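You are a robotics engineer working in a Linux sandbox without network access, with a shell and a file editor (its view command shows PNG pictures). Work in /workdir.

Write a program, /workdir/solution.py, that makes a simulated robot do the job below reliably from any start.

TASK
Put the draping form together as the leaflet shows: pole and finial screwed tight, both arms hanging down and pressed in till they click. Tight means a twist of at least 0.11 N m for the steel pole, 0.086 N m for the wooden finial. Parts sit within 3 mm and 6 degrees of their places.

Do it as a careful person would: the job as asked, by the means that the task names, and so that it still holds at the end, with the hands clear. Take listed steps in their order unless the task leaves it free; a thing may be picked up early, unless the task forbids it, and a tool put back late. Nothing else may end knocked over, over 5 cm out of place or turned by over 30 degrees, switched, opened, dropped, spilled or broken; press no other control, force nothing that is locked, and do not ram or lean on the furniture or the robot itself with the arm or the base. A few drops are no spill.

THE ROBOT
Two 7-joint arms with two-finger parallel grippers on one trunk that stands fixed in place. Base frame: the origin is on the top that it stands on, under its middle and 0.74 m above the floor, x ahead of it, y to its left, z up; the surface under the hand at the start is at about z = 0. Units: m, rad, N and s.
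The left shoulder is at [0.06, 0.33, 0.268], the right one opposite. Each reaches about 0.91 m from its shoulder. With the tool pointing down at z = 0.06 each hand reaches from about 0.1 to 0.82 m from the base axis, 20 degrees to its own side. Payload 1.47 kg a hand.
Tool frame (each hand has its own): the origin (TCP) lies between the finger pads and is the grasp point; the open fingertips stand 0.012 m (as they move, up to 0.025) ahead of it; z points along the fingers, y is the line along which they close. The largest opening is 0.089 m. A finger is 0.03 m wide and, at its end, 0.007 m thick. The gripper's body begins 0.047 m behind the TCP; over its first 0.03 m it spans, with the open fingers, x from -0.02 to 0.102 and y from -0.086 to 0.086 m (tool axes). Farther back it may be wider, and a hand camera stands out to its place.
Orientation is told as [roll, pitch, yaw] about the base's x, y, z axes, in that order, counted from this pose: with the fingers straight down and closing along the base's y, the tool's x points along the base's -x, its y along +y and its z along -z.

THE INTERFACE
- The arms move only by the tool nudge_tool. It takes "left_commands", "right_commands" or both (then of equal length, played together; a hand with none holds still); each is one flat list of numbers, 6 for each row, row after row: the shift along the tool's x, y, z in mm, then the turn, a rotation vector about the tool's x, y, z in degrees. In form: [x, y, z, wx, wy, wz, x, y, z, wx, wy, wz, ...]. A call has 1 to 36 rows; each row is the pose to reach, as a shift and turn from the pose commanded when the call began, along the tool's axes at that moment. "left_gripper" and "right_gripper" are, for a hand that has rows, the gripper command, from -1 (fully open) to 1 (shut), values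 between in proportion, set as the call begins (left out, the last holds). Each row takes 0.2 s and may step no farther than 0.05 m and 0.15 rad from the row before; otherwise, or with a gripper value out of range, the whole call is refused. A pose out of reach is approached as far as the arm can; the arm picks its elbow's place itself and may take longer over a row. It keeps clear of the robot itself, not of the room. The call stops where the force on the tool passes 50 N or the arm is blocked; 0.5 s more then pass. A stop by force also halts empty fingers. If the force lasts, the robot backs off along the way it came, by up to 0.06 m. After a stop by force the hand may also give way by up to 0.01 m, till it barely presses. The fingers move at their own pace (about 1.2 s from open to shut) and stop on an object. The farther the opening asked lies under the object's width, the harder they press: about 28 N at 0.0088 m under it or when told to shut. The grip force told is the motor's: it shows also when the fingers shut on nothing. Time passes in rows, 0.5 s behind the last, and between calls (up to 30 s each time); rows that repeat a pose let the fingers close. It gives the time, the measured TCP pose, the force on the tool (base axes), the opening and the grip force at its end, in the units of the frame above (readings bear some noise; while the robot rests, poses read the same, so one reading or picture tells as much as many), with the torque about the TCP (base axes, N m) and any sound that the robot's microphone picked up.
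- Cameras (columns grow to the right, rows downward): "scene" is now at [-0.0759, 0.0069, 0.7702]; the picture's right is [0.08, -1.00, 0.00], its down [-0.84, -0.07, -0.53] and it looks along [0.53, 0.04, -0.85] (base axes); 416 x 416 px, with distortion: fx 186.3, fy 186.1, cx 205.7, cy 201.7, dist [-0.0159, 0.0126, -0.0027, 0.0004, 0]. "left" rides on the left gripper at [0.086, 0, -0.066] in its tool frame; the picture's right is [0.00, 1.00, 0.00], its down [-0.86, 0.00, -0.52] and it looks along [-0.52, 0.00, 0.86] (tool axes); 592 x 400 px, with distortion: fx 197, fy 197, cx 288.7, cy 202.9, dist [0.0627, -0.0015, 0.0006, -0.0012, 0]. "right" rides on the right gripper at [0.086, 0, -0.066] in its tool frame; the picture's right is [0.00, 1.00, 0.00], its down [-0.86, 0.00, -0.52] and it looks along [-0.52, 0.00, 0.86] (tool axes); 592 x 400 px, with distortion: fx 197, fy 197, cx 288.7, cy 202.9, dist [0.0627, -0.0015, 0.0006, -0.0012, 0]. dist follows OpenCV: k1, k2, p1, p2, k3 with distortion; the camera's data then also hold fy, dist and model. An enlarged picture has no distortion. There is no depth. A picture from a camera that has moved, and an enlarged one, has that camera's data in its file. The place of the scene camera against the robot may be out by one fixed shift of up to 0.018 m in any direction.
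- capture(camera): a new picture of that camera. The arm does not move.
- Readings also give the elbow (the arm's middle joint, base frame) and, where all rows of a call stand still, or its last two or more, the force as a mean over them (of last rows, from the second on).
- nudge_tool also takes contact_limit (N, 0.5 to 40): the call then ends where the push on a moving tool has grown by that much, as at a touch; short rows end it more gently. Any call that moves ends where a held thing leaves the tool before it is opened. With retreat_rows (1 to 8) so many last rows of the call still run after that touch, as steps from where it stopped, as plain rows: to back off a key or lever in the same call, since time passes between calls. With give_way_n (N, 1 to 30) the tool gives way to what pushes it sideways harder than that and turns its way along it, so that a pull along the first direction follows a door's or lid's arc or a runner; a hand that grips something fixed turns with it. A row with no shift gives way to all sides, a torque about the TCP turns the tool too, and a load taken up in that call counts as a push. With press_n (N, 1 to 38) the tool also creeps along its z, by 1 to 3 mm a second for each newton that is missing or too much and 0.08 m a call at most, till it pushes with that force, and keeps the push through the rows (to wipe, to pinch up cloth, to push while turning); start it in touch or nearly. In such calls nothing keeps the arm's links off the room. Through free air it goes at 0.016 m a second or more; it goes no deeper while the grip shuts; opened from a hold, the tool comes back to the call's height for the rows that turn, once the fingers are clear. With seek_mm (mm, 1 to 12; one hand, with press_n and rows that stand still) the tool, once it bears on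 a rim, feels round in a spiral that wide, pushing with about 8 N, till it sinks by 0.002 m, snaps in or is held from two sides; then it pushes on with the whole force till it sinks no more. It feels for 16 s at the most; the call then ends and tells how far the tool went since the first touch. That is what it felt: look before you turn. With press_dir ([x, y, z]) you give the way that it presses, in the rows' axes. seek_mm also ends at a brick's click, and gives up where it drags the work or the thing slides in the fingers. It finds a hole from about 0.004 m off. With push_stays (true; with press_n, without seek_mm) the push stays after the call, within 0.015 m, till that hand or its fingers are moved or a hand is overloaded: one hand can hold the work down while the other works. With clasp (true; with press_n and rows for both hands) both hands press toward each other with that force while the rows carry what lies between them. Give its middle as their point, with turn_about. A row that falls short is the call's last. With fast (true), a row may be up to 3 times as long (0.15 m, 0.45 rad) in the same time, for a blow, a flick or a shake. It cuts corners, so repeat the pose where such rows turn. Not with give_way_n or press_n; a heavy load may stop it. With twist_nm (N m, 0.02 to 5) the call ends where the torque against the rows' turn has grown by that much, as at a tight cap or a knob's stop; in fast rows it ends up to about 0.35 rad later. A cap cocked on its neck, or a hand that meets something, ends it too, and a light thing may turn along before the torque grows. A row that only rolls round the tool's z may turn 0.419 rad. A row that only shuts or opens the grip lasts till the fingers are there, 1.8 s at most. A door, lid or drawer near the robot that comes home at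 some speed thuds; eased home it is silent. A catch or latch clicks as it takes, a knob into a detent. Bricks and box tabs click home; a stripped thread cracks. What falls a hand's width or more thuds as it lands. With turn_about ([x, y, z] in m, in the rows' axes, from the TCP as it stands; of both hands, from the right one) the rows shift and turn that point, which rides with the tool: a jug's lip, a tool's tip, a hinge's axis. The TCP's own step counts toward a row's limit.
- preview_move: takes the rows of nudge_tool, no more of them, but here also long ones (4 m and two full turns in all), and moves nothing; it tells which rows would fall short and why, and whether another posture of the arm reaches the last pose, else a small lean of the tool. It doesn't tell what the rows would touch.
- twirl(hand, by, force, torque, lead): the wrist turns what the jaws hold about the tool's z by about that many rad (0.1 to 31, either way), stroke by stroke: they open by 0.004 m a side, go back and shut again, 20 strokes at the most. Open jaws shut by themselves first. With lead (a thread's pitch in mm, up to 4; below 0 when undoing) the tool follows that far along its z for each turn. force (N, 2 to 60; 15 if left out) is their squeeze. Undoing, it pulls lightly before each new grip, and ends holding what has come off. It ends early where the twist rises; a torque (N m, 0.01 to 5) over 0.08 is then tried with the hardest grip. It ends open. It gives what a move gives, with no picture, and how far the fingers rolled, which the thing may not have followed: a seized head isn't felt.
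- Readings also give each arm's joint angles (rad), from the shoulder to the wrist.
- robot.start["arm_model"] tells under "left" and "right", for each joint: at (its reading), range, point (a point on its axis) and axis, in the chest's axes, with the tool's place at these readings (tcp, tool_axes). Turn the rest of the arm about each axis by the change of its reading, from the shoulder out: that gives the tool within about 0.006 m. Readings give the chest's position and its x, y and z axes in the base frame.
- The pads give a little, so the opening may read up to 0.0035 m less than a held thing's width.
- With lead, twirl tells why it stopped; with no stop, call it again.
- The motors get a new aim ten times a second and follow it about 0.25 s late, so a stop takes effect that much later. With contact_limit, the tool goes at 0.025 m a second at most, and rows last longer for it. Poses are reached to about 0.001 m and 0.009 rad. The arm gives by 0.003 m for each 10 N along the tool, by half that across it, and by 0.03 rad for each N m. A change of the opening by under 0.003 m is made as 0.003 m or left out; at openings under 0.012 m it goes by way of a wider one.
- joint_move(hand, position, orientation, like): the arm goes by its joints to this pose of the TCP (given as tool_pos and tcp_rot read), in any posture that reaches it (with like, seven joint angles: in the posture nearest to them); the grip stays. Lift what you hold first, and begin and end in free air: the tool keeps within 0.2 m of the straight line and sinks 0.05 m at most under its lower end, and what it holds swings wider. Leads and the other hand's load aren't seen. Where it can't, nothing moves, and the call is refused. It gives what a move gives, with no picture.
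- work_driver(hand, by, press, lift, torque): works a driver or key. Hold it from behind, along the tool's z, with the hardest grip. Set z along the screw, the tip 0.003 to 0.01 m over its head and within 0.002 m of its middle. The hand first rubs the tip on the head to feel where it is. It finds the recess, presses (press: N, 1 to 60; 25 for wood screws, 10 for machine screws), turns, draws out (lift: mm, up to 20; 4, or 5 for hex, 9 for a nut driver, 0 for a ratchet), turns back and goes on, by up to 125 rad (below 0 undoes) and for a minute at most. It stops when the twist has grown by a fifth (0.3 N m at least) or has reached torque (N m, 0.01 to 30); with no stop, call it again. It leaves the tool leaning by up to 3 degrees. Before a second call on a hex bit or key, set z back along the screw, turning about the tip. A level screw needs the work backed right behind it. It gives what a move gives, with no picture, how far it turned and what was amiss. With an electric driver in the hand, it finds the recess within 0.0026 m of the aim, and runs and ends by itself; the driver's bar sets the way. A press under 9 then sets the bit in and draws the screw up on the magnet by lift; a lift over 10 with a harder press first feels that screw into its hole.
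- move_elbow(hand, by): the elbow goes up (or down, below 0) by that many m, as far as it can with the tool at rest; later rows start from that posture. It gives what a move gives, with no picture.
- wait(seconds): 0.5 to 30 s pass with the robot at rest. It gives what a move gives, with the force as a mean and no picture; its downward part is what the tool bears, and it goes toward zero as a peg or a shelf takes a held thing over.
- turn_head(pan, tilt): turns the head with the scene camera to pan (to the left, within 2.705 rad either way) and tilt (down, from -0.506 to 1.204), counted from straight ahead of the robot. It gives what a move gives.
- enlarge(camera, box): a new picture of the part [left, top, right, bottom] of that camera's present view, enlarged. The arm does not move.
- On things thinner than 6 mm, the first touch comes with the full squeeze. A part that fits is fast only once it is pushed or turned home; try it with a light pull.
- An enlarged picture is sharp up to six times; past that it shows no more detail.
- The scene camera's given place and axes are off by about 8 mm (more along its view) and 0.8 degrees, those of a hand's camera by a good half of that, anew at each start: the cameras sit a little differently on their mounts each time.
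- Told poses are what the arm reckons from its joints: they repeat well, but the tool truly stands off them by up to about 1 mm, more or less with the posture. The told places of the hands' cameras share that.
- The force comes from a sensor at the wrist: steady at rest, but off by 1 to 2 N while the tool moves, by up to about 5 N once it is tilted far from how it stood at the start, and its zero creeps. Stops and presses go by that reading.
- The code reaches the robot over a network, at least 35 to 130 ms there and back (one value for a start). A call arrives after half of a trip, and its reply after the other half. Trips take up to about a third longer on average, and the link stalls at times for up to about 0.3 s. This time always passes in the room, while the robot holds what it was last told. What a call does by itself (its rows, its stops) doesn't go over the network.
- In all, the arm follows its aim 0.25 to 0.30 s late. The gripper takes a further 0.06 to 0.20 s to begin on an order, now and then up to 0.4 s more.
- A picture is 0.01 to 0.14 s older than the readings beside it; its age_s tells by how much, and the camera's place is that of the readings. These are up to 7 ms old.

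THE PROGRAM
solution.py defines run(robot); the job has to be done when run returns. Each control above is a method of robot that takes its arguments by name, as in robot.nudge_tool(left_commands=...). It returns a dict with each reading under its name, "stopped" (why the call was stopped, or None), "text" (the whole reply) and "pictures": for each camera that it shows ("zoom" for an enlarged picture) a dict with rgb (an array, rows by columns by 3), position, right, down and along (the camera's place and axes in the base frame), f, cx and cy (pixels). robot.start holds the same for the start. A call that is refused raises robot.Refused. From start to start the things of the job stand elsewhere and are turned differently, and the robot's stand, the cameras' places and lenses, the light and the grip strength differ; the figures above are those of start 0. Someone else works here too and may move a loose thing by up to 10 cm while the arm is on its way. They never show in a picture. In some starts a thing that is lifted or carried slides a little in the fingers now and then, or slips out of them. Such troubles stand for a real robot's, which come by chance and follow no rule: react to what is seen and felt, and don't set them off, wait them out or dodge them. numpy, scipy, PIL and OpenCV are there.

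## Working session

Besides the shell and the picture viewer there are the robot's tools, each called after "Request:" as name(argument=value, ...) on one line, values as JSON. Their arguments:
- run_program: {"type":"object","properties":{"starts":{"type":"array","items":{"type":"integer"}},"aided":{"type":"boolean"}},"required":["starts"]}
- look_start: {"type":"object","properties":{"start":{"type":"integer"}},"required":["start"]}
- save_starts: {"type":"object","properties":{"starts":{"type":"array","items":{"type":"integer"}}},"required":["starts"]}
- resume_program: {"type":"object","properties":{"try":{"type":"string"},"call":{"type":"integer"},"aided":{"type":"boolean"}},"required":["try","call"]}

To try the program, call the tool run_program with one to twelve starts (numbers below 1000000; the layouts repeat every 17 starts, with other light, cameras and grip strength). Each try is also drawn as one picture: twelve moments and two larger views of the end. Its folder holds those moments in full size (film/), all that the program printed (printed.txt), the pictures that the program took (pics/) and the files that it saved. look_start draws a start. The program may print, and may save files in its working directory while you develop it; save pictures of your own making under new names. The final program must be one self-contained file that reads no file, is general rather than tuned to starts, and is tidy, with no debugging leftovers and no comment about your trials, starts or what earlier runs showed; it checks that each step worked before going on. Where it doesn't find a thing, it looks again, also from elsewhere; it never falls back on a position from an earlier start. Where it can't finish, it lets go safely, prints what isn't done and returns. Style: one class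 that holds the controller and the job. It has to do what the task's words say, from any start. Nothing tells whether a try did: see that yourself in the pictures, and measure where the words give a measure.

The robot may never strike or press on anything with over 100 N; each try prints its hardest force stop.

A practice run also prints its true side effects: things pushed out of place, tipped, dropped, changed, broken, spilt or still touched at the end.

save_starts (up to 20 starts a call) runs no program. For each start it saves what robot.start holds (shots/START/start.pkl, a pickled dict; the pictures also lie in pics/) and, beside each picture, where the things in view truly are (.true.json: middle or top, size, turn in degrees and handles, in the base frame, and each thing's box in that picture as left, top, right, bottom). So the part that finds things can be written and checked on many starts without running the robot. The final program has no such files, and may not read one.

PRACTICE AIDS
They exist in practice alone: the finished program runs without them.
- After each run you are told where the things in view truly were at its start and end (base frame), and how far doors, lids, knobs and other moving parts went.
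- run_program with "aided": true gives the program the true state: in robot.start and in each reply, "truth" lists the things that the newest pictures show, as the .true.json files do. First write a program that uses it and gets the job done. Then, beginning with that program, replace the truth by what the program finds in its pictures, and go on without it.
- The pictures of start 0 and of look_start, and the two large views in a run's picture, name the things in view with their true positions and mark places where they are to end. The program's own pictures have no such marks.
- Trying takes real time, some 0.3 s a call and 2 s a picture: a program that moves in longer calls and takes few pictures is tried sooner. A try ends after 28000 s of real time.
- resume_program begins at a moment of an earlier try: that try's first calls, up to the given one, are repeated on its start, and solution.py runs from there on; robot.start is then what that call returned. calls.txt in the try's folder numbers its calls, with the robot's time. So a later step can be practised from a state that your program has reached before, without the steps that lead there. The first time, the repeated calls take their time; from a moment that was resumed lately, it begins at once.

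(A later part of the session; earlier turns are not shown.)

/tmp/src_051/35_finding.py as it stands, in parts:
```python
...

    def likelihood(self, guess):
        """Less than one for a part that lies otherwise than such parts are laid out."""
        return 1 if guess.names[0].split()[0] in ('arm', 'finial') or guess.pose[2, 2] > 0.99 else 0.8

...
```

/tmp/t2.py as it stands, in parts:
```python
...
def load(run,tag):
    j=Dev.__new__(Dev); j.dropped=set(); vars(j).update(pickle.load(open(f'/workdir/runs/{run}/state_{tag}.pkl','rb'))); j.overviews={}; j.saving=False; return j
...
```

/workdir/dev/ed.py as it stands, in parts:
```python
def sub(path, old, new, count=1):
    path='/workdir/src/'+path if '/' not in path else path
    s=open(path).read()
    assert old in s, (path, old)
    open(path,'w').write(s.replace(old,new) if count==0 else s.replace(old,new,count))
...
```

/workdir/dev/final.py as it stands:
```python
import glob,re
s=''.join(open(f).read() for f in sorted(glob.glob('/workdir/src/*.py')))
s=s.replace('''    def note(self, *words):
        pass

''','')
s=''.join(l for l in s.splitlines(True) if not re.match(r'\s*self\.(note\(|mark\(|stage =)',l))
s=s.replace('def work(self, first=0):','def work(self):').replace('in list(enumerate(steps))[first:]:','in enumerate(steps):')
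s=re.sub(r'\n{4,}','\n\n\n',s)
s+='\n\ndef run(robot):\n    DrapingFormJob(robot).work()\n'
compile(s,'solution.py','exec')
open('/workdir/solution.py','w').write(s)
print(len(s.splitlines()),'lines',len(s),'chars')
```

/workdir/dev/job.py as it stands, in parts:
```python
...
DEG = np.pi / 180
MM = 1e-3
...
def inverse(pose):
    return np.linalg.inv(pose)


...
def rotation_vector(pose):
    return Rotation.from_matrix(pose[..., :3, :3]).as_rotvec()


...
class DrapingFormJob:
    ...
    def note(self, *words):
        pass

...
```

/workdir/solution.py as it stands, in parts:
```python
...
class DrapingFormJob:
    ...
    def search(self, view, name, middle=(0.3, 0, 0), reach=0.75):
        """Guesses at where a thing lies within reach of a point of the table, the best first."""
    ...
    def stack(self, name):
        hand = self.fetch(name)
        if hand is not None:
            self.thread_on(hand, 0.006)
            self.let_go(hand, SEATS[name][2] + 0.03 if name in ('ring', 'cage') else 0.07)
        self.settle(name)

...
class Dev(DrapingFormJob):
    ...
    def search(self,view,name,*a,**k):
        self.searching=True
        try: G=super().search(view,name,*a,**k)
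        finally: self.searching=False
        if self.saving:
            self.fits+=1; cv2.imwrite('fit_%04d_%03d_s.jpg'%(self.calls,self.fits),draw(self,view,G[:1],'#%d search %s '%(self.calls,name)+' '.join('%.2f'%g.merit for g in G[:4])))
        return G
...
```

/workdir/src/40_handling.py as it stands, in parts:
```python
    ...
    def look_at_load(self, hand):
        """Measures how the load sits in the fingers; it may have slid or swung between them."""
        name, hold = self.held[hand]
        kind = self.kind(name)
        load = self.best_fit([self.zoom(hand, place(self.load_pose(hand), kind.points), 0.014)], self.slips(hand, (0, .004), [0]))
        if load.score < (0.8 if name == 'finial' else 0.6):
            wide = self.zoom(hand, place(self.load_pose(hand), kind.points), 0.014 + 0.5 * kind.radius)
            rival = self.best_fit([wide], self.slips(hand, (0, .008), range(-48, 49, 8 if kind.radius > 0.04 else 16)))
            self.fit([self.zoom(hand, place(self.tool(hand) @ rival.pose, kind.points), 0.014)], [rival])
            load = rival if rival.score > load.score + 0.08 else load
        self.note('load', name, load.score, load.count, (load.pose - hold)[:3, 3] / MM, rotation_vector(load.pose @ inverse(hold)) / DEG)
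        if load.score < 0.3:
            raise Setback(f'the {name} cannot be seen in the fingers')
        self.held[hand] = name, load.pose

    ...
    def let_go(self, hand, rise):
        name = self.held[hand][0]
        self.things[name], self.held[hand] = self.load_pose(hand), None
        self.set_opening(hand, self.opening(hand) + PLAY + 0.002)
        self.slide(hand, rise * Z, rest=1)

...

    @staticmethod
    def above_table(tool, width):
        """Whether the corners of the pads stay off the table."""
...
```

```bash
cd /workdir; grep "stand\|straight\|SETB" runs/053_start106/log.txt | cut -c1-150; python3 dev/final.py; awk '{n=length($0); if(n>120)a++; if(n>125)b++; if(n>130)c++; if(n>135)d++} END{print a,b,c,d}' solution.py; python3 - <<'E'
import ast,re,collections
s=open('/workdir/solution.py').read(); t=ast.parse(s)
words=collections.Counter(re.findall(r'[A-Za-z_]\w*',s))
for n in ast.walk(t):
    if isinstance(n,(ast.FunctionDef,ast.ClassDef)) and words[n.name]<2: print('unused def',n.name)
for n in t.body:
    if isinstance(n,ast.Assign):
        for x in ast.walk(n.targets[0]):
            if isinstance(x,ast.Name) and words[x.id]<2: print('unused const',x.id)
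for f in ast.walk(t):
    if isinstance(f,ast.FunctionDef):
        st={x.id for x in ast.walk(f) if isinstance(x,ast.Name) and isinstance(x.ctx,ast.Store)}|{a.arg for a in f.args.args}
        ld={x.id for x in ast.walk(f) if isinstance(x,ast.Name) and isinstance(x.ctx,ast.Load)}
        u=st-ld-{'_'}
        if u: print(f.name,'unused',u)
attrs=collections.Counter(x.attr for x in ast.walk(t) if isinstance(x,ast.Attribute) and isinstance(x.ctx,ast.Load))
for x in ast.walk(t):
    if isinstance(x,ast.Attribute) and isinstance(x.ctx,ast.Store) and not attrs[x.attr]: print('attr never read',x.attr)
print([i+1 for i,l in enumerate(s.splitlines()) if re.search(r'note\(|mark\(|stage|traceback|TODO|debug',l)])
E
grep -n "^ *#" solution.py | cut -c1-150
```

```text
[1911 #1096 c4] stand 0.5632 1302 [0.63 1.11 0.65]
[1941 #1113 c14] straight [1.70 1.59 0.00]
[1941 #1113 c14] SETBACK setting the torso straight the torso still leans 
[1963 #1129 c16] stand 0.634 1313 [0.476 -0.0583 0.4037]
[2002 #1150 c30] straight [1.21 1.90 0.00]
2608 lines 150466 chars
82 38 16 4
unused def __init__
likelihood unused {'self'}
look_at_load unused {'hold'}
line_up unused {'hold'}
[]
18:# Poses are 4 x 4 matrices; lengths are in metres and angles in radians.
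100:# The right arm as balls (link, x, y, z, radius), stretched upward and counted from its shoulder.
109:# The gripper's body, camera and fittings as balls (x, y, z, radius) in the tool frame.
116:# The post that carries the head.
212:# Colours as the logarithms of red over green, blue over green and green, less those of the table; and their spreads.
281:# Where a part that lies on its side is held to tip it up: height along its axis, width, and depth behind the fingertips.
316:# For a disc that lies upside down: how one hand picks it up, and how the other takes it over from the far side.
323:# For each part of the stack: what it sits on and how high, and how far above its seat it meets that part's tip.
362:    # ---- Talking to the robot ----
446:    # ---- Kinematics ----
518:    # ---- Keeping clear ----
625:    # ---- Planning ----
809:    # ---- Pictures ----
876:    # ---- Fitting shapes to pictures ----
1064:    # ---- Looking ----
1136:    # ---- Finding things ----
1472:    # ---- Taking and setting down ----
1899:    # ---- The stack ----
2239:    # ---- The arms ----
2508:    # ---- The whole of it ----
```

```bash
cd /workdir; python3 - <<'E'
exec(open('/workdir/dev/ed.py').read())
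sub('35_finding.py','''    def likelihood(self, guess):''','''    @staticmethod
    def likelihood(guess):''')
E
grep -n "def look_at_load" -A16 src/40_handling.py | grep -n "hold"; grep -n "def line_up" -A14 src/40_handling.py | grep "hold"
cat > dev/reflow.py <<'E'
import io,tokenize,ast
def reflow(s,W=120):
    want=ast.dump(ast.parse(s)); skip=set()
    while True:
        L=s.splitlines(True); stack=[]; opts={}
        toks=[t for t in tokenize.generate_tokens(io.StringIO(s).readline)]
        for a,b in zip(toks,toks[1:]):
            if a.type==tokenize.OP and a.string in '([{':
                hang=b.type==tokenize.NL
                row=L[a.start[0]-1]
                stack.append(len(row)-len(row.lstrip())+4 if hang else a.end[1])
            if a.type==tokenize.OP and a.string in ')]}': stack.pop()
            if stack and a.end[0]==b.start[0] and b.type not in(tokenize.NL,tokenize.NEWLINE) and len(L[a.end[0]-1].rstrip())>W and L[a.end[0]-1] not in skip:
                kind=0 if b.string=='for' else 1 if a.string==',' or b.string in('and','or','if','else') else 2 if b.string in('+','@') and b.start[1]>a.end[1] else None
                if kind is not None: opts.setdefault(a.end[0],[]).append((len(stack),kind,a.end[1],b.start[1],stack[-1],b.end[0],b.start[1]))
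        if not opts: break
        r=min(opts); line=L[r-1].rstrip('\n')
        # only lines whose brackets opened after the break close on the same line
        def closed(tail): 
            d=0
            for t in toks:
                if t.start[0]==r and t.start[1]>=tail and t.type==tokenize.OP:
                    if t.string in '([{': d+=1
                    if t.string in ')]}': d=max(d-1,0)
            return d==0
        ok=[o for o in opts[r] if o[2]<=W and o[4]+len(line)-o[3]<=W and o[3]-o[4]>12 and len(line)-o[3]>8 and closed(o[3])]
        if not ok: skip.add(L[r-1]); continue
        o=min(ok,key=lambda o:(o[0],o[1],-o[2]))
        L[r-1]=line[:o[2]]+'\n'+' '*o[4]+line[o[3]:]+'\n'; s=''.join(L)
    assert ast.dump(ast.parse(s))==want
    return s
E
python3 - <<'E'
exec(open('/workdir/dev/reflow.py').read())
s=reflow(open('/workdir/solution.py').read())
for i,l in enumerate(s.splitlines()):
    if len(l)>120: print(len(l),l)
open('/tmp/re.py','w').write(s)
E
diff solution.py /tmp/re.py | grep "^>" | cut -c3- | head -130
```

```text
3:144-        name, hold = self.held[hand]
11:152-        self.note('load', name, load.score, load.count, (load.pose - hold)[:3, 3] / MM, rotation_vector(load.pose @ inverse(hold)) / DEG)
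178-        name, hold = self.held[hand]
184-        self.note('line up', name, load.score, load.count, (load.pose - hold)[:3, 3] / MM, base.score, base.count, (base.pose - self.things[base.names[0]])[:3, 3] / MM)
121 # Where a part that lies on its side is held to tip it up: height along its axis, width, and depth behind the fingertips.
122         """The room that the gripper alone has to spare at each of these poses; the other arm's links get a wide berth."""
121         """One joint move; tells whether the arm ended as planned. If it is refused, insisting makes it in short rows."""
124         """A picture that holds these points, enlarged by the scale and pieced together from as many tiles as that takes."""
124         return (((centres ** 2).sum(axis=1) - along ** 2 < view.balls[1] ** 2) & (along > 0) & (along < ranges)).any(axis=1)
124         """All the ways in which a thing can rest on the table with its middle over the origin; the torso begins upright."""
127         """Pictures and guesses for a part that is not on the table: on its seat, or where its colour shows on other things."""
125         return 0.25 if name == 'cage' and np.linalg.norm((self.things[name] - self.things['foot'])[:2, 3]) < 0.065 else 0.075
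121         """The hand and the grip that can best take a thing and go on by the plan that onward makes for them, or None."""
126         """A pose for grips that goes with a loose thing, but does not roll or spin with it where that makes no difference."""
123         """Places on the table with much room round them, also once the form stands; the nearer to the start the better."""
124         """Moves a thing to a free spot, into one of the attitudes of rests; tells whether any of the grips allowed that."""
123         """Straddles a part above its middle, clear of what lies beside it, and rakes it across the table into the open."""
130         """Takes the lying torso by its neck and swings it up, its base resting on the table; tells whether that could be done."""
121         """Picks up a disc that lies upside down and passes it to the other hand, which sets it down the right way up."""
121         A part that is found on its thread is only taken hold of. For another one found in its place there is no hand."""
122         """Lets the load stand on its thread and turns it down till it is snug; where it jams early, it is turned back."""
123         """Puts the open fingers of a hand round the finial on the torso, with room to turn by an angle; gives the hand."""
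142         costs += 4 * tools[:, 2, 3] + 10 * np.maximum(0.12 - beneath, 0) - 1.5 * by_shoulder * (tools @ hold)[:, :3, 0] @ unit((0, inward, 1))
                            np.stack([rings[:-1], rings[1:], np.roll(normals, 1, axis=1), normals],
                                     2)]).reshape(-1, 4, 3)
               sides=48, crease=50 * DEG),
         lathe([(4, 29.7), (4, 39), (3, 42.5), (0, 42.5)], sides=16, crease=50 * DEG)],
        [lathe([(0, 0), (12.4, 0), (12.4, 15), (7.5, 15), (7.5, 124.5), (5, 124.5), (5, 202.8), (3.5, 205.3),
                (0, 205.3)],
        [lathe([(5.6, 70), (5.6, 62.2), (12.1, 62.2), (12.1, 78), (6.8, 78), (5.6, 76.8), (5.6, 70)], sides=24,
               crease=40 * DEG),
           for angle in np.arange(6) * np.pi / 3
           for inner, high, outer, low in ((11, 66.2, 46.6, 57.5), (46.6, 57.5, 56.8, 1.9))],
        [lathe([(3.5, 4), (3.5, 0), (18.6, 0), (16.5, 8.3), (15.8, 9), (4.1, 9), (3.5, 8.4), (3.5, 4)],
               crease=35 * DEG)],
        + [lathe([(0, 8), (4.25, 8), (4.25, 1), (5, 0), (13.6, 0), (14.2, 2), (16.5, 8), (16.5, 22)], socket)
           for socket in SOCKETS],
                                                       box((-.04, -.01, 0), (.045, .01, .03))], colour='wood', grain=4,
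                  period=180),
TIPPING = {'finial': (.023, .027, .006), 'pole': (.08, .015, .005), 'ring': (.012, .054, .008),
           'plate': (.004, .036, .005),
    return SimpleNamespace(tools=np.array([at @ turn(Z * angle) @ tool for angle in turns]), width=width,
                           penalty=penalty,
    'plate': [grip(.009, .036, .0075)]
    + [grip(.0045, .036, .001, tilt, .011, penalty=8) for tilt in (25, -25, 40, -40)],
    'stop': [grip(.187, 0, 0, side * tilt, -.015 * (tilt < 90), [np.pi * (side < 0)],
                  at=turn(Z * angle) @ shift(.049, 0, 0))
    'neck': [grip(.2453 - abs(tilt) * 6e-5, .037, .011, tilt, turns=np.array([-90, 90]) * DEG + skew * DEG,
                  penalty=abs(skew) / 15)
    'shoulder': [grip(-.003, .026, .007, side * tilt, -.005 * np.cos(tilt * DEG), [np.pi * (side < 0)],
                      (90 - tilt) / 20,
TURNOVERS = {'ring': (grip(.012, .054, .009, at=shift(0, 0, .024) @ turn(X * np.pi)),
                      grip(.012, .054, .009, turns=[np.pi / 2])),
             'plate': (grip(.009, .036, .0075, at=shift(0, 0, .009) @ turn(X * np.pi)),
                       grip(.009, .036, .0075, turns=[np.pi / 2]))}
            solids += [('unseen', box((.25, -.9, 0), (.9, .9, height))),
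                       ('unseen', box((.05, -.11, 0), (.9, .11, height)))]
            inner = [first + share * (second - first) for first, second in zip(path, path[1:])
                     for share in (0, 1 / 3, 2 / 3)]
            stops = np.linspace(self.joints(hand), posture,
                                int(np.abs(posture - self.joints(hand)).max() / 0.15) + 2)[1:]
        across, down = (cv2.remap(slope, spots[..., 0], spots[..., 1], cv2.INTER_LINEAR)
                        for slope in self.slopes(view, blur))
            inward = [inverse(self.eye(view) @ moves[-1] if view.camera == camera else self.eye(view))
                      for view in views]
                    edge, share, normals = self.outline(view, guess.skin, poses[g],
                                                        bodies[:g] + bodies[g + 1:] + screens[v])
        rival = self.best_fit(views, [self.guess(guess.names[0], limb @ inverse(LIMB), (1, 1, 1, .5, .5, 4),
                                                 guess.hand, limb)
        rivals = [SimpleNamespace(**{**vars(guess), 'pose': guess.pose @ change, 'credit': credit})
                  for change, credit in turns]
                    camera = frame(target - distance * along, along,
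                                   heading(azimuth) * np.sin(elevation) + Z * np.cos(elevation))
        clear = self.distances(points, scenery)[:, :, ~np.isin(scenery.names,
                                                               ('table', 'unseen', *ignoring))].min(axis=2)
            step = np.log(cv2.GaussianBlur(view.rgb.astype(np.float32), (0, 0), 0.8)
                          + 4) - np.log(around + np.float32(4))
                shade = self.sample(view, soft, left[:, None] + place(attitude, kind.samples[:number]),
                                    0.2).mean(axis=1)
                    points = place(inward, (ends[:, 0] + share[:, None] * (ends[:, 1] - ends[:, 0]))[:, None]
                                   + left[tried])
            return self.guess(name, pose, (5, 5, .3, 12, 0, 4),
                              pivot=shift(place(pose @ LIMB, (0, 0, -.075))) @ turn(Z * bearing((pose @ LIMB)[:3, 2])))
        return self.guess(name, pose, (kind.grain / MM * 2,) * 2
                          + ((.3, 0, 0, 5 * (kind.period > 0)) if upright else (.5, 3, 3, 8)))
                    camera, np.array(spot), .25,
                    self.lookouts(np.array(spot), (.48, .54), np.array([62, 74, 86]) * DEG, AROUND), THINGS)
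            if name in self.dropped and self.distances(place(guess.pose, kind.points),
                                                       self.scenery({name: None}))[:, :-1].min() < 0:
            yield views, [self.guess(name, self.seat(name) @ shift(0, 0, height) @ turn(Z * kind.period * share),
                                     (2, 2, 2, 1, 1, 5))
            points = np.concatenate([place(self.things[other], self.kind(other).points)
                                     for other in self.form + self.loose()
        return [self.guess(name, shift(spot) @ turn(Z * angle) @ turn(Y * tilt) @ shift(-kind.middle),
                           (4, 4, 4, 10, 10, 10))
        spots = np.array([(.2, .56, .5), (.27, .5, .5), (.33, .42, .52), (.3, .33, .56), (.05, .64, .5),
                          (-.12, .6, .5)])
            if self.go_to_best(hand, tracks, [situation],
                               np.repeat(np.arange(len(spots)), 8)) is None and avoid is not None:
        options = [(grip.penalty + self.rate(hand, *self.pick_plan(hand, name, grip, other=None, **changes))[1].min(),
                    hand, grip)
                cost += self.rate(hand, *onward(hand, inverse(grip.tools[0]), opening=grip.width + PLAY,
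                                                other=None))[1].min()
        guess = self.polish(views, self.loose_guess(name, pose) if name.startswith('arm')
                            else self.guess(name, pose, spread))
            return self.guess(name, hold, (1.5, .5, 1.5, 5, 2, 0), hand=hand,
                              pivot=frame(place(hold, .023 * Z), hold[:3, 2], Y))
        load = self.best_fit([self.zoom(hand, place(self.load_pose(hand), kind.points), 0.014)],
                             self.slips(hand, (0, .004), [0]))
        return self.resting(name, turn(Z * (bearing(pose[:3, 0]) - bearing(rest[:3, 0]))) @ rest,
                            place(pose, kind.middle))
        rests = [rest for rest in rests
                 if self.above_table(self.resting(name, rest, Z) @ inverse(hold), changes['opening'])]
        tracks, situations = self.landing_plan(hand, name, hold, rests,
                                               self.free_spots(name, self.load_pose(hand)[:3, 3]),
                                  lambda hand, hold,
                                  **changes: self.landing_plan(hand, name, hold, rests, spots, **changes))
                       + [np.linalg.norm((points - arm.points[0])[..., :2], axis=-1) / 2 - 0.05
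                          for arm in self.arms.values()], axis=0)
        for _, hand, grip in self.pick_options(name, self.side_grips(name, [0], where=straddling,
                                                                     moves=[shift(way)]))[:1]:
            goal, now = max(other for other in tilts
                            if other < tilt - 15), min(tilts, key=lambda other: abs(other - tilt))
            if not (self.relocate(name, self.side_grips(name, range(0, 61, 10), tilt - goal),
                                  tipped(goal, -goal)[:1 + (goal > 0)])
            return [self.situation(hand, .047, **changes)] + [self.situation(hand, .047, touching=self.form,
                                                                             **changes)] * 5
        upper = self.best_fit([view], [self.upper_guess(spread, angle * DEG)
                                       for angle in sorted(range(-84, 90, 12), key=abs)], reaches)
        balls = np.vstack([np.c_[place(shift(0, 0, drop) @ turn(Z * angle), balls[:, :3]), balls[:, 3]]
                           for angle in AROUND[::2]])
        tracks = np.array([[shift(0, 0, .05) @ tool]
                           + [tool @ turn(-Z * angle * share) for share in np.linspace(0, 1, 6)]
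        return [grip(0, .027 + .055 * along, .008, tilt, .003 * bool(tilt), [0, np.pi],
                     abs(along + .075) * 30 + abs(tilt) / 20,
            if (np.isfinite(self.rate(taker, taking[[index]],
                                      situations(other=self.standing_balls(giver, postures[index])))[1][0])
            self.held[hand] = name, hold @ LIMB @ turn(Z * bearing((inverse(limb) @ seen.pose
                                                                    @ LIMB)[:3, 0])) @ inverse(LIMB)
        penalties = 12 * np.linalg.norm((lookouts @ HAND_CAMERA)[:, :3, 3] - target,
                                        axis=1) + 2 * np.abs(sights[:, 2] - 0.35)
        return self.zoom(OTHER[hand],
                         [(self.things['torso'] @ socket)[:3, 3], place(self.load_pose(hand), -0.015 * Z)], 0.022)
                load = self.best_fit(views, [self.guess(name, hold @ shift(up * MM, 0, out * MM),
                                                        (1.5, 1.5, 1.5, 1, 1, 2), hand, hold)
            steps = {hand: way * 0.9 * MM,
                     backer: -way * np.clip(0.25 * (0.9 * push + 1.5 * (push > 2) - backing), -1, 1) * MM}
        guess = self.joint_guess({name: self.things[name] for name in self.form[:self.form.index('torso')]},
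                                 (3, 3, .2, 0, 0, 0))
```

```bash
cd /workdir; python3 - <<'E'
exec(open('/workdir/dev/ed.py').read())
sub('40_handling.py','''swung between them."""
        name, hold = self.held[hand]
''','''swung between them."""
        name = self.held[hand][0]
''')
sub('40_handling.py',"(load.pose - hold)[:3, 3] / MM, rotation_vector(load.pose @ inverse(hold)) / DEG)","(load.pose - self.held[hand][1])[:3, 3] / MM, rotation_vector(load.pose @ inverse(self.held[hand][1])) / DEG)")
sub('40_handling.py','''        name, hold = self.held[hand]
        on_torso =''','''        name = self.held[hand][0]
        on_torso =''')
sub('40_handling.py',"self.note('line up', name, load.score, load.count, (load.pose - hold)","self.note('line up', name, load.score, load.count, (load.pose - self.held[hand][1])")
E
awk 'length($0)>124 && $0 !~ /self.note\(/ {print FILENAME":"FNR": "$0}' src/*.py | sed 's/^src\///'
```

```text
07_parts.py:78:         [lathe([(5.6, 70), (5.6, 62.2), (12.1, 62.2), (12.1, 78), (6.8, 78), (5.6, 76.8), (5.6, 70)], sides=24, crease=40 * DEG),
07_parts.py:81:            for angle in np.arange(6) * np.pi / 3 for inner, high, outer, low in ((11, 66.2, 46.6, 57.5), (46.6, 57.5, 56.8, 1.9))],
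07_parts.py:94:         + [lathe([(0, 8), (4.25, 8), (4.25, 1), (5, 0), (13.6, 0), (14.2, 2), (16.5, 8), (16.5, 22)], socket) for socket in SOCKETS],
07_parts.py:110:                                                        box((-.04, -.01, 0), (.045, .01, .03))], colour='wood', grain=4, period=180),
07_parts.py:148:     'stop': [grip(.187, 0, 0, side * tilt, -.015 * (tilt < 90), [np.pi * (side < 0)], at=turn(Z * angle) @ shift(.049, 0, 0))
07_parts.py:150:     'neck': [grip(.2453 - abs(tilt) * 6e-5, .037, .011, tilt, turns=np.array([-90, 90]) * DEG + skew * DEG, penalty=abs(skew) / 15)
07_parts.py:158: TURNOVERS = {'ring': (grip(.012, .054, .009, at=shift(0, 0, .024) @ turn(X * np.pi)), grip(.012, .054, .009, turns=[np.pi / 2])),
07_parts.py:159:              'plate': (grip(.009, .036, .0075, at=shift(0, 0, .009) @ turn(X * np.pi)), grip(.009, .036, .0075, turns=[np.pi / 2]))}
20_robot.py:361:             inner = [first + share * (second - first) for first, second in zip(path, path[1:]) for share in (0, 1 / 3, 2 / 3)]
30_vision.py:123:         across, down = (cv2.remap(slope, spots[..., 0], spots[..., 1], cv2.INTER_LINEAR) for slope in self.slopes(view, blur))
30_vision.py:201:                     edge, share, normals = self.outline(view, guess.skin, poses[g], bodies[:g] + bodies[g + 1:] + screens[v])
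30_vision.py:241:         rival = self.best_fit(views, [self.guess(guess.names[0], limb @ inverse(LIMB), (1, 1, 1, .5, .5, 4), guess.hand, limb)
30_vision.py:254:         rivals = [SimpleNamespace(**{**vars(guess), 'pose': guess.pose @ change, 'credit': credit}) for change, credit in turns]
30_vision.py:267:                     camera = frame(target - distance * along, along, heading(azimuth) * np.sin(elevation) + Z * np.cos(elevation))
35_finding.py:144:             return self.guess(name, pose, (5, 5, .3, 12, 0, 4), pivot=shift(place(pose @ LIMB, (0, 0, -.075))) @ turn(Z * bearing((pose @ LIMB)[:3, 2])))
35_finding.py:146:         return self.guess(name, pose, (kind.grain / MM * 2,) * 2 + ((.3, 0, 0, 5 * (kind.period > 0)) if upright else (.5, 3, 3, 8)))
35_finding.py:159:                     camera, np.array(spot), .25, self.lookouts(np.array(spot), (.48, .54), np.array([62, 74, 86]) * DEG, AROUND), THINGS)
35_finding.py:271:             if name in self.dropped and self.distances(place(guess.pose, kind.points), self.scenery({name: None}))[:, :-1].min() < 0:
35_finding.py:297:         """Pictures and guesses for a part that is not on the table: on its seat, or where its colour shows on other things."""
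35_finding.py:302:             yield views, [self.guess(name, self.seat(name) @ shift(0, 0, height) @ turn(Z * kind.period * share), (2, 2, 2, 1, 1, 5))
35_finding.py:306:             points = np.concatenate([place(self.things[other], self.kind(other).points) for other in self.form + self.loose()
35_finding.py:318:         return [self.guess(name, shift(spot) @ turn(Z * angle) @ turn(Y * tilt) @ shift(-kind.middle), (4, 4, 4, 10, 10, 10))
40_handling.py:18:             if self.go_to_best(hand, tracks, [situation], np.repeat(np.arange(len(spots)), 8)) is None and avoid is not None:
40_handling.py:36:         return 0.25 if name == 'cage' and np.linalg.norm((self.things[name] - self.things['foot'])[:2, 3]) < 0.065 else 0.075
40_handling.py:40:         options = [(grip.penalty + self.rate(hand, *self.pick_plan(hand, name, grip, other=None, **changes))[1].min(), hand, grip)
40_handling.py:60:                 cost += self.rate(hand, *onward(hand, inverse(grip.tools[0]), opening=grip.width + PLAY, other=None))[1].min()
40_handling.py:67:         """A pose for grips that goes with a loose thing, but does not roll or spin with it where that makes no difference."""
40_handling.py:115:         guess = self.polish(views, self.loose_guess(name, pose) if name.startswith('arm') else self.guess(name, pose, spread))
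40_handling.py:131:             return self.guess(name, hold, (1.5, .5, 1.5, 5, 2, 0), hand=hand, pivot=frame(place(hold, .023 * Z), hold[:3, 2], Y))
40_handling.py:146:         load = self.best_fit([self.zoom(hand, place(self.load_pose(hand), kind.points), 0.014)], self.slips(hand, (0, .004), [0]))
40_handling.py:288:         rests = [rest for rest in rests if self.above_table(self.resting(name, rest, Z) @ inverse(hold), changes['opening'])]
40_handling.py:324:                                   lambda hand, hold, **changes: self.landing_plan(hand, name, hold, rests, spots, **changes))
40_handling.py:351:                        + [np.linalg.norm((points - arm.points[0])[..., :2], axis=-1) / 2 - 0.05 for arm in self.arms.values()], axis=0)
40_handling.py:389:         """Takes the lying torso by its neck and swings it up, its base resting on the table; tells whether that could be done."""
40_handling.py:435:             if not (self.relocate(name, self.side_grips(name, range(0, 61, 10), tilt - goal), tipped(goal, -goal)[:1 + (goal > 0)])
60_job.py:241:         upper = self.best_fit([view], [self.upper_guess(spread, angle * DEG) for angle in sorted(range(-84, 90, 12), key=abs)], reaches)
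60_job.py:290:         balls = np.vstack([np.c_[place(shift(0, 0, drop) @ turn(Z * angle), balls[:, :3]), balls[:, 3]] for angle in AROUND[::2]])
70_arms.py:7:         return [grip(0, .027 + .055 * along, .008, tilt, .003 * bool(tilt), [0, np.pi], abs(along + .075) * 30 + abs(tilt) / 20,
70_arms.py:80:         costs += 4 * tools[:, 2, 3] + 10 * np.maximum(0.12 - beneath, 0) - 1.5 * by_shoulder * (tools @ hold)[:, :3, 0] @ unit((0, inward, 1))
70_arms.py:87:             if (np.isfinite(self.rate(taker, taking[[index]], situations(other=self.standing_balls(giver, postures[index])))[1][0])
70_arms.py:107:             self.held[hand] = name, hold @ LIMB @ turn(Z * bearing((inverse(limb) @ seen.pose @ LIMB)[:3, 0])) @ inverse(LIMB)
70_arms.py:155:         penalties = 12 * np.linalg.norm((lookouts @ HAND_CAMERA)[:, :3, 3] - target, axis=1) + 2 * np.abs(sights[:, 2] - 0.35)
70_arms.py:163:         return self.zoom(OTHER[hand], [(self.things['torso'] @ socket)[:3, 3], place(self.load_pose(hand), -0.015 * Z)], 0.022)
70_arms.py:175:                 load = self.best_fit(views, [self.guess(name, hold @ shift(up * MM, 0, out * MM), (1.5, 1.5, 1.5, 1, 1, 2), hand, hold)
70_arms.py:220:             steps = {hand: way * 0.9 * MM, backer: -way * np.clip(0.25 * (0.9 * push + 1.5 * (push > 2) - backing), -1, 1) * MM}
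80_run.py:6:         guess = self.joint_guess({name: self.things[name] for name in self.form[:self.form.index('torso')]}, (3, 3, .2, 0, 0, 0))
```

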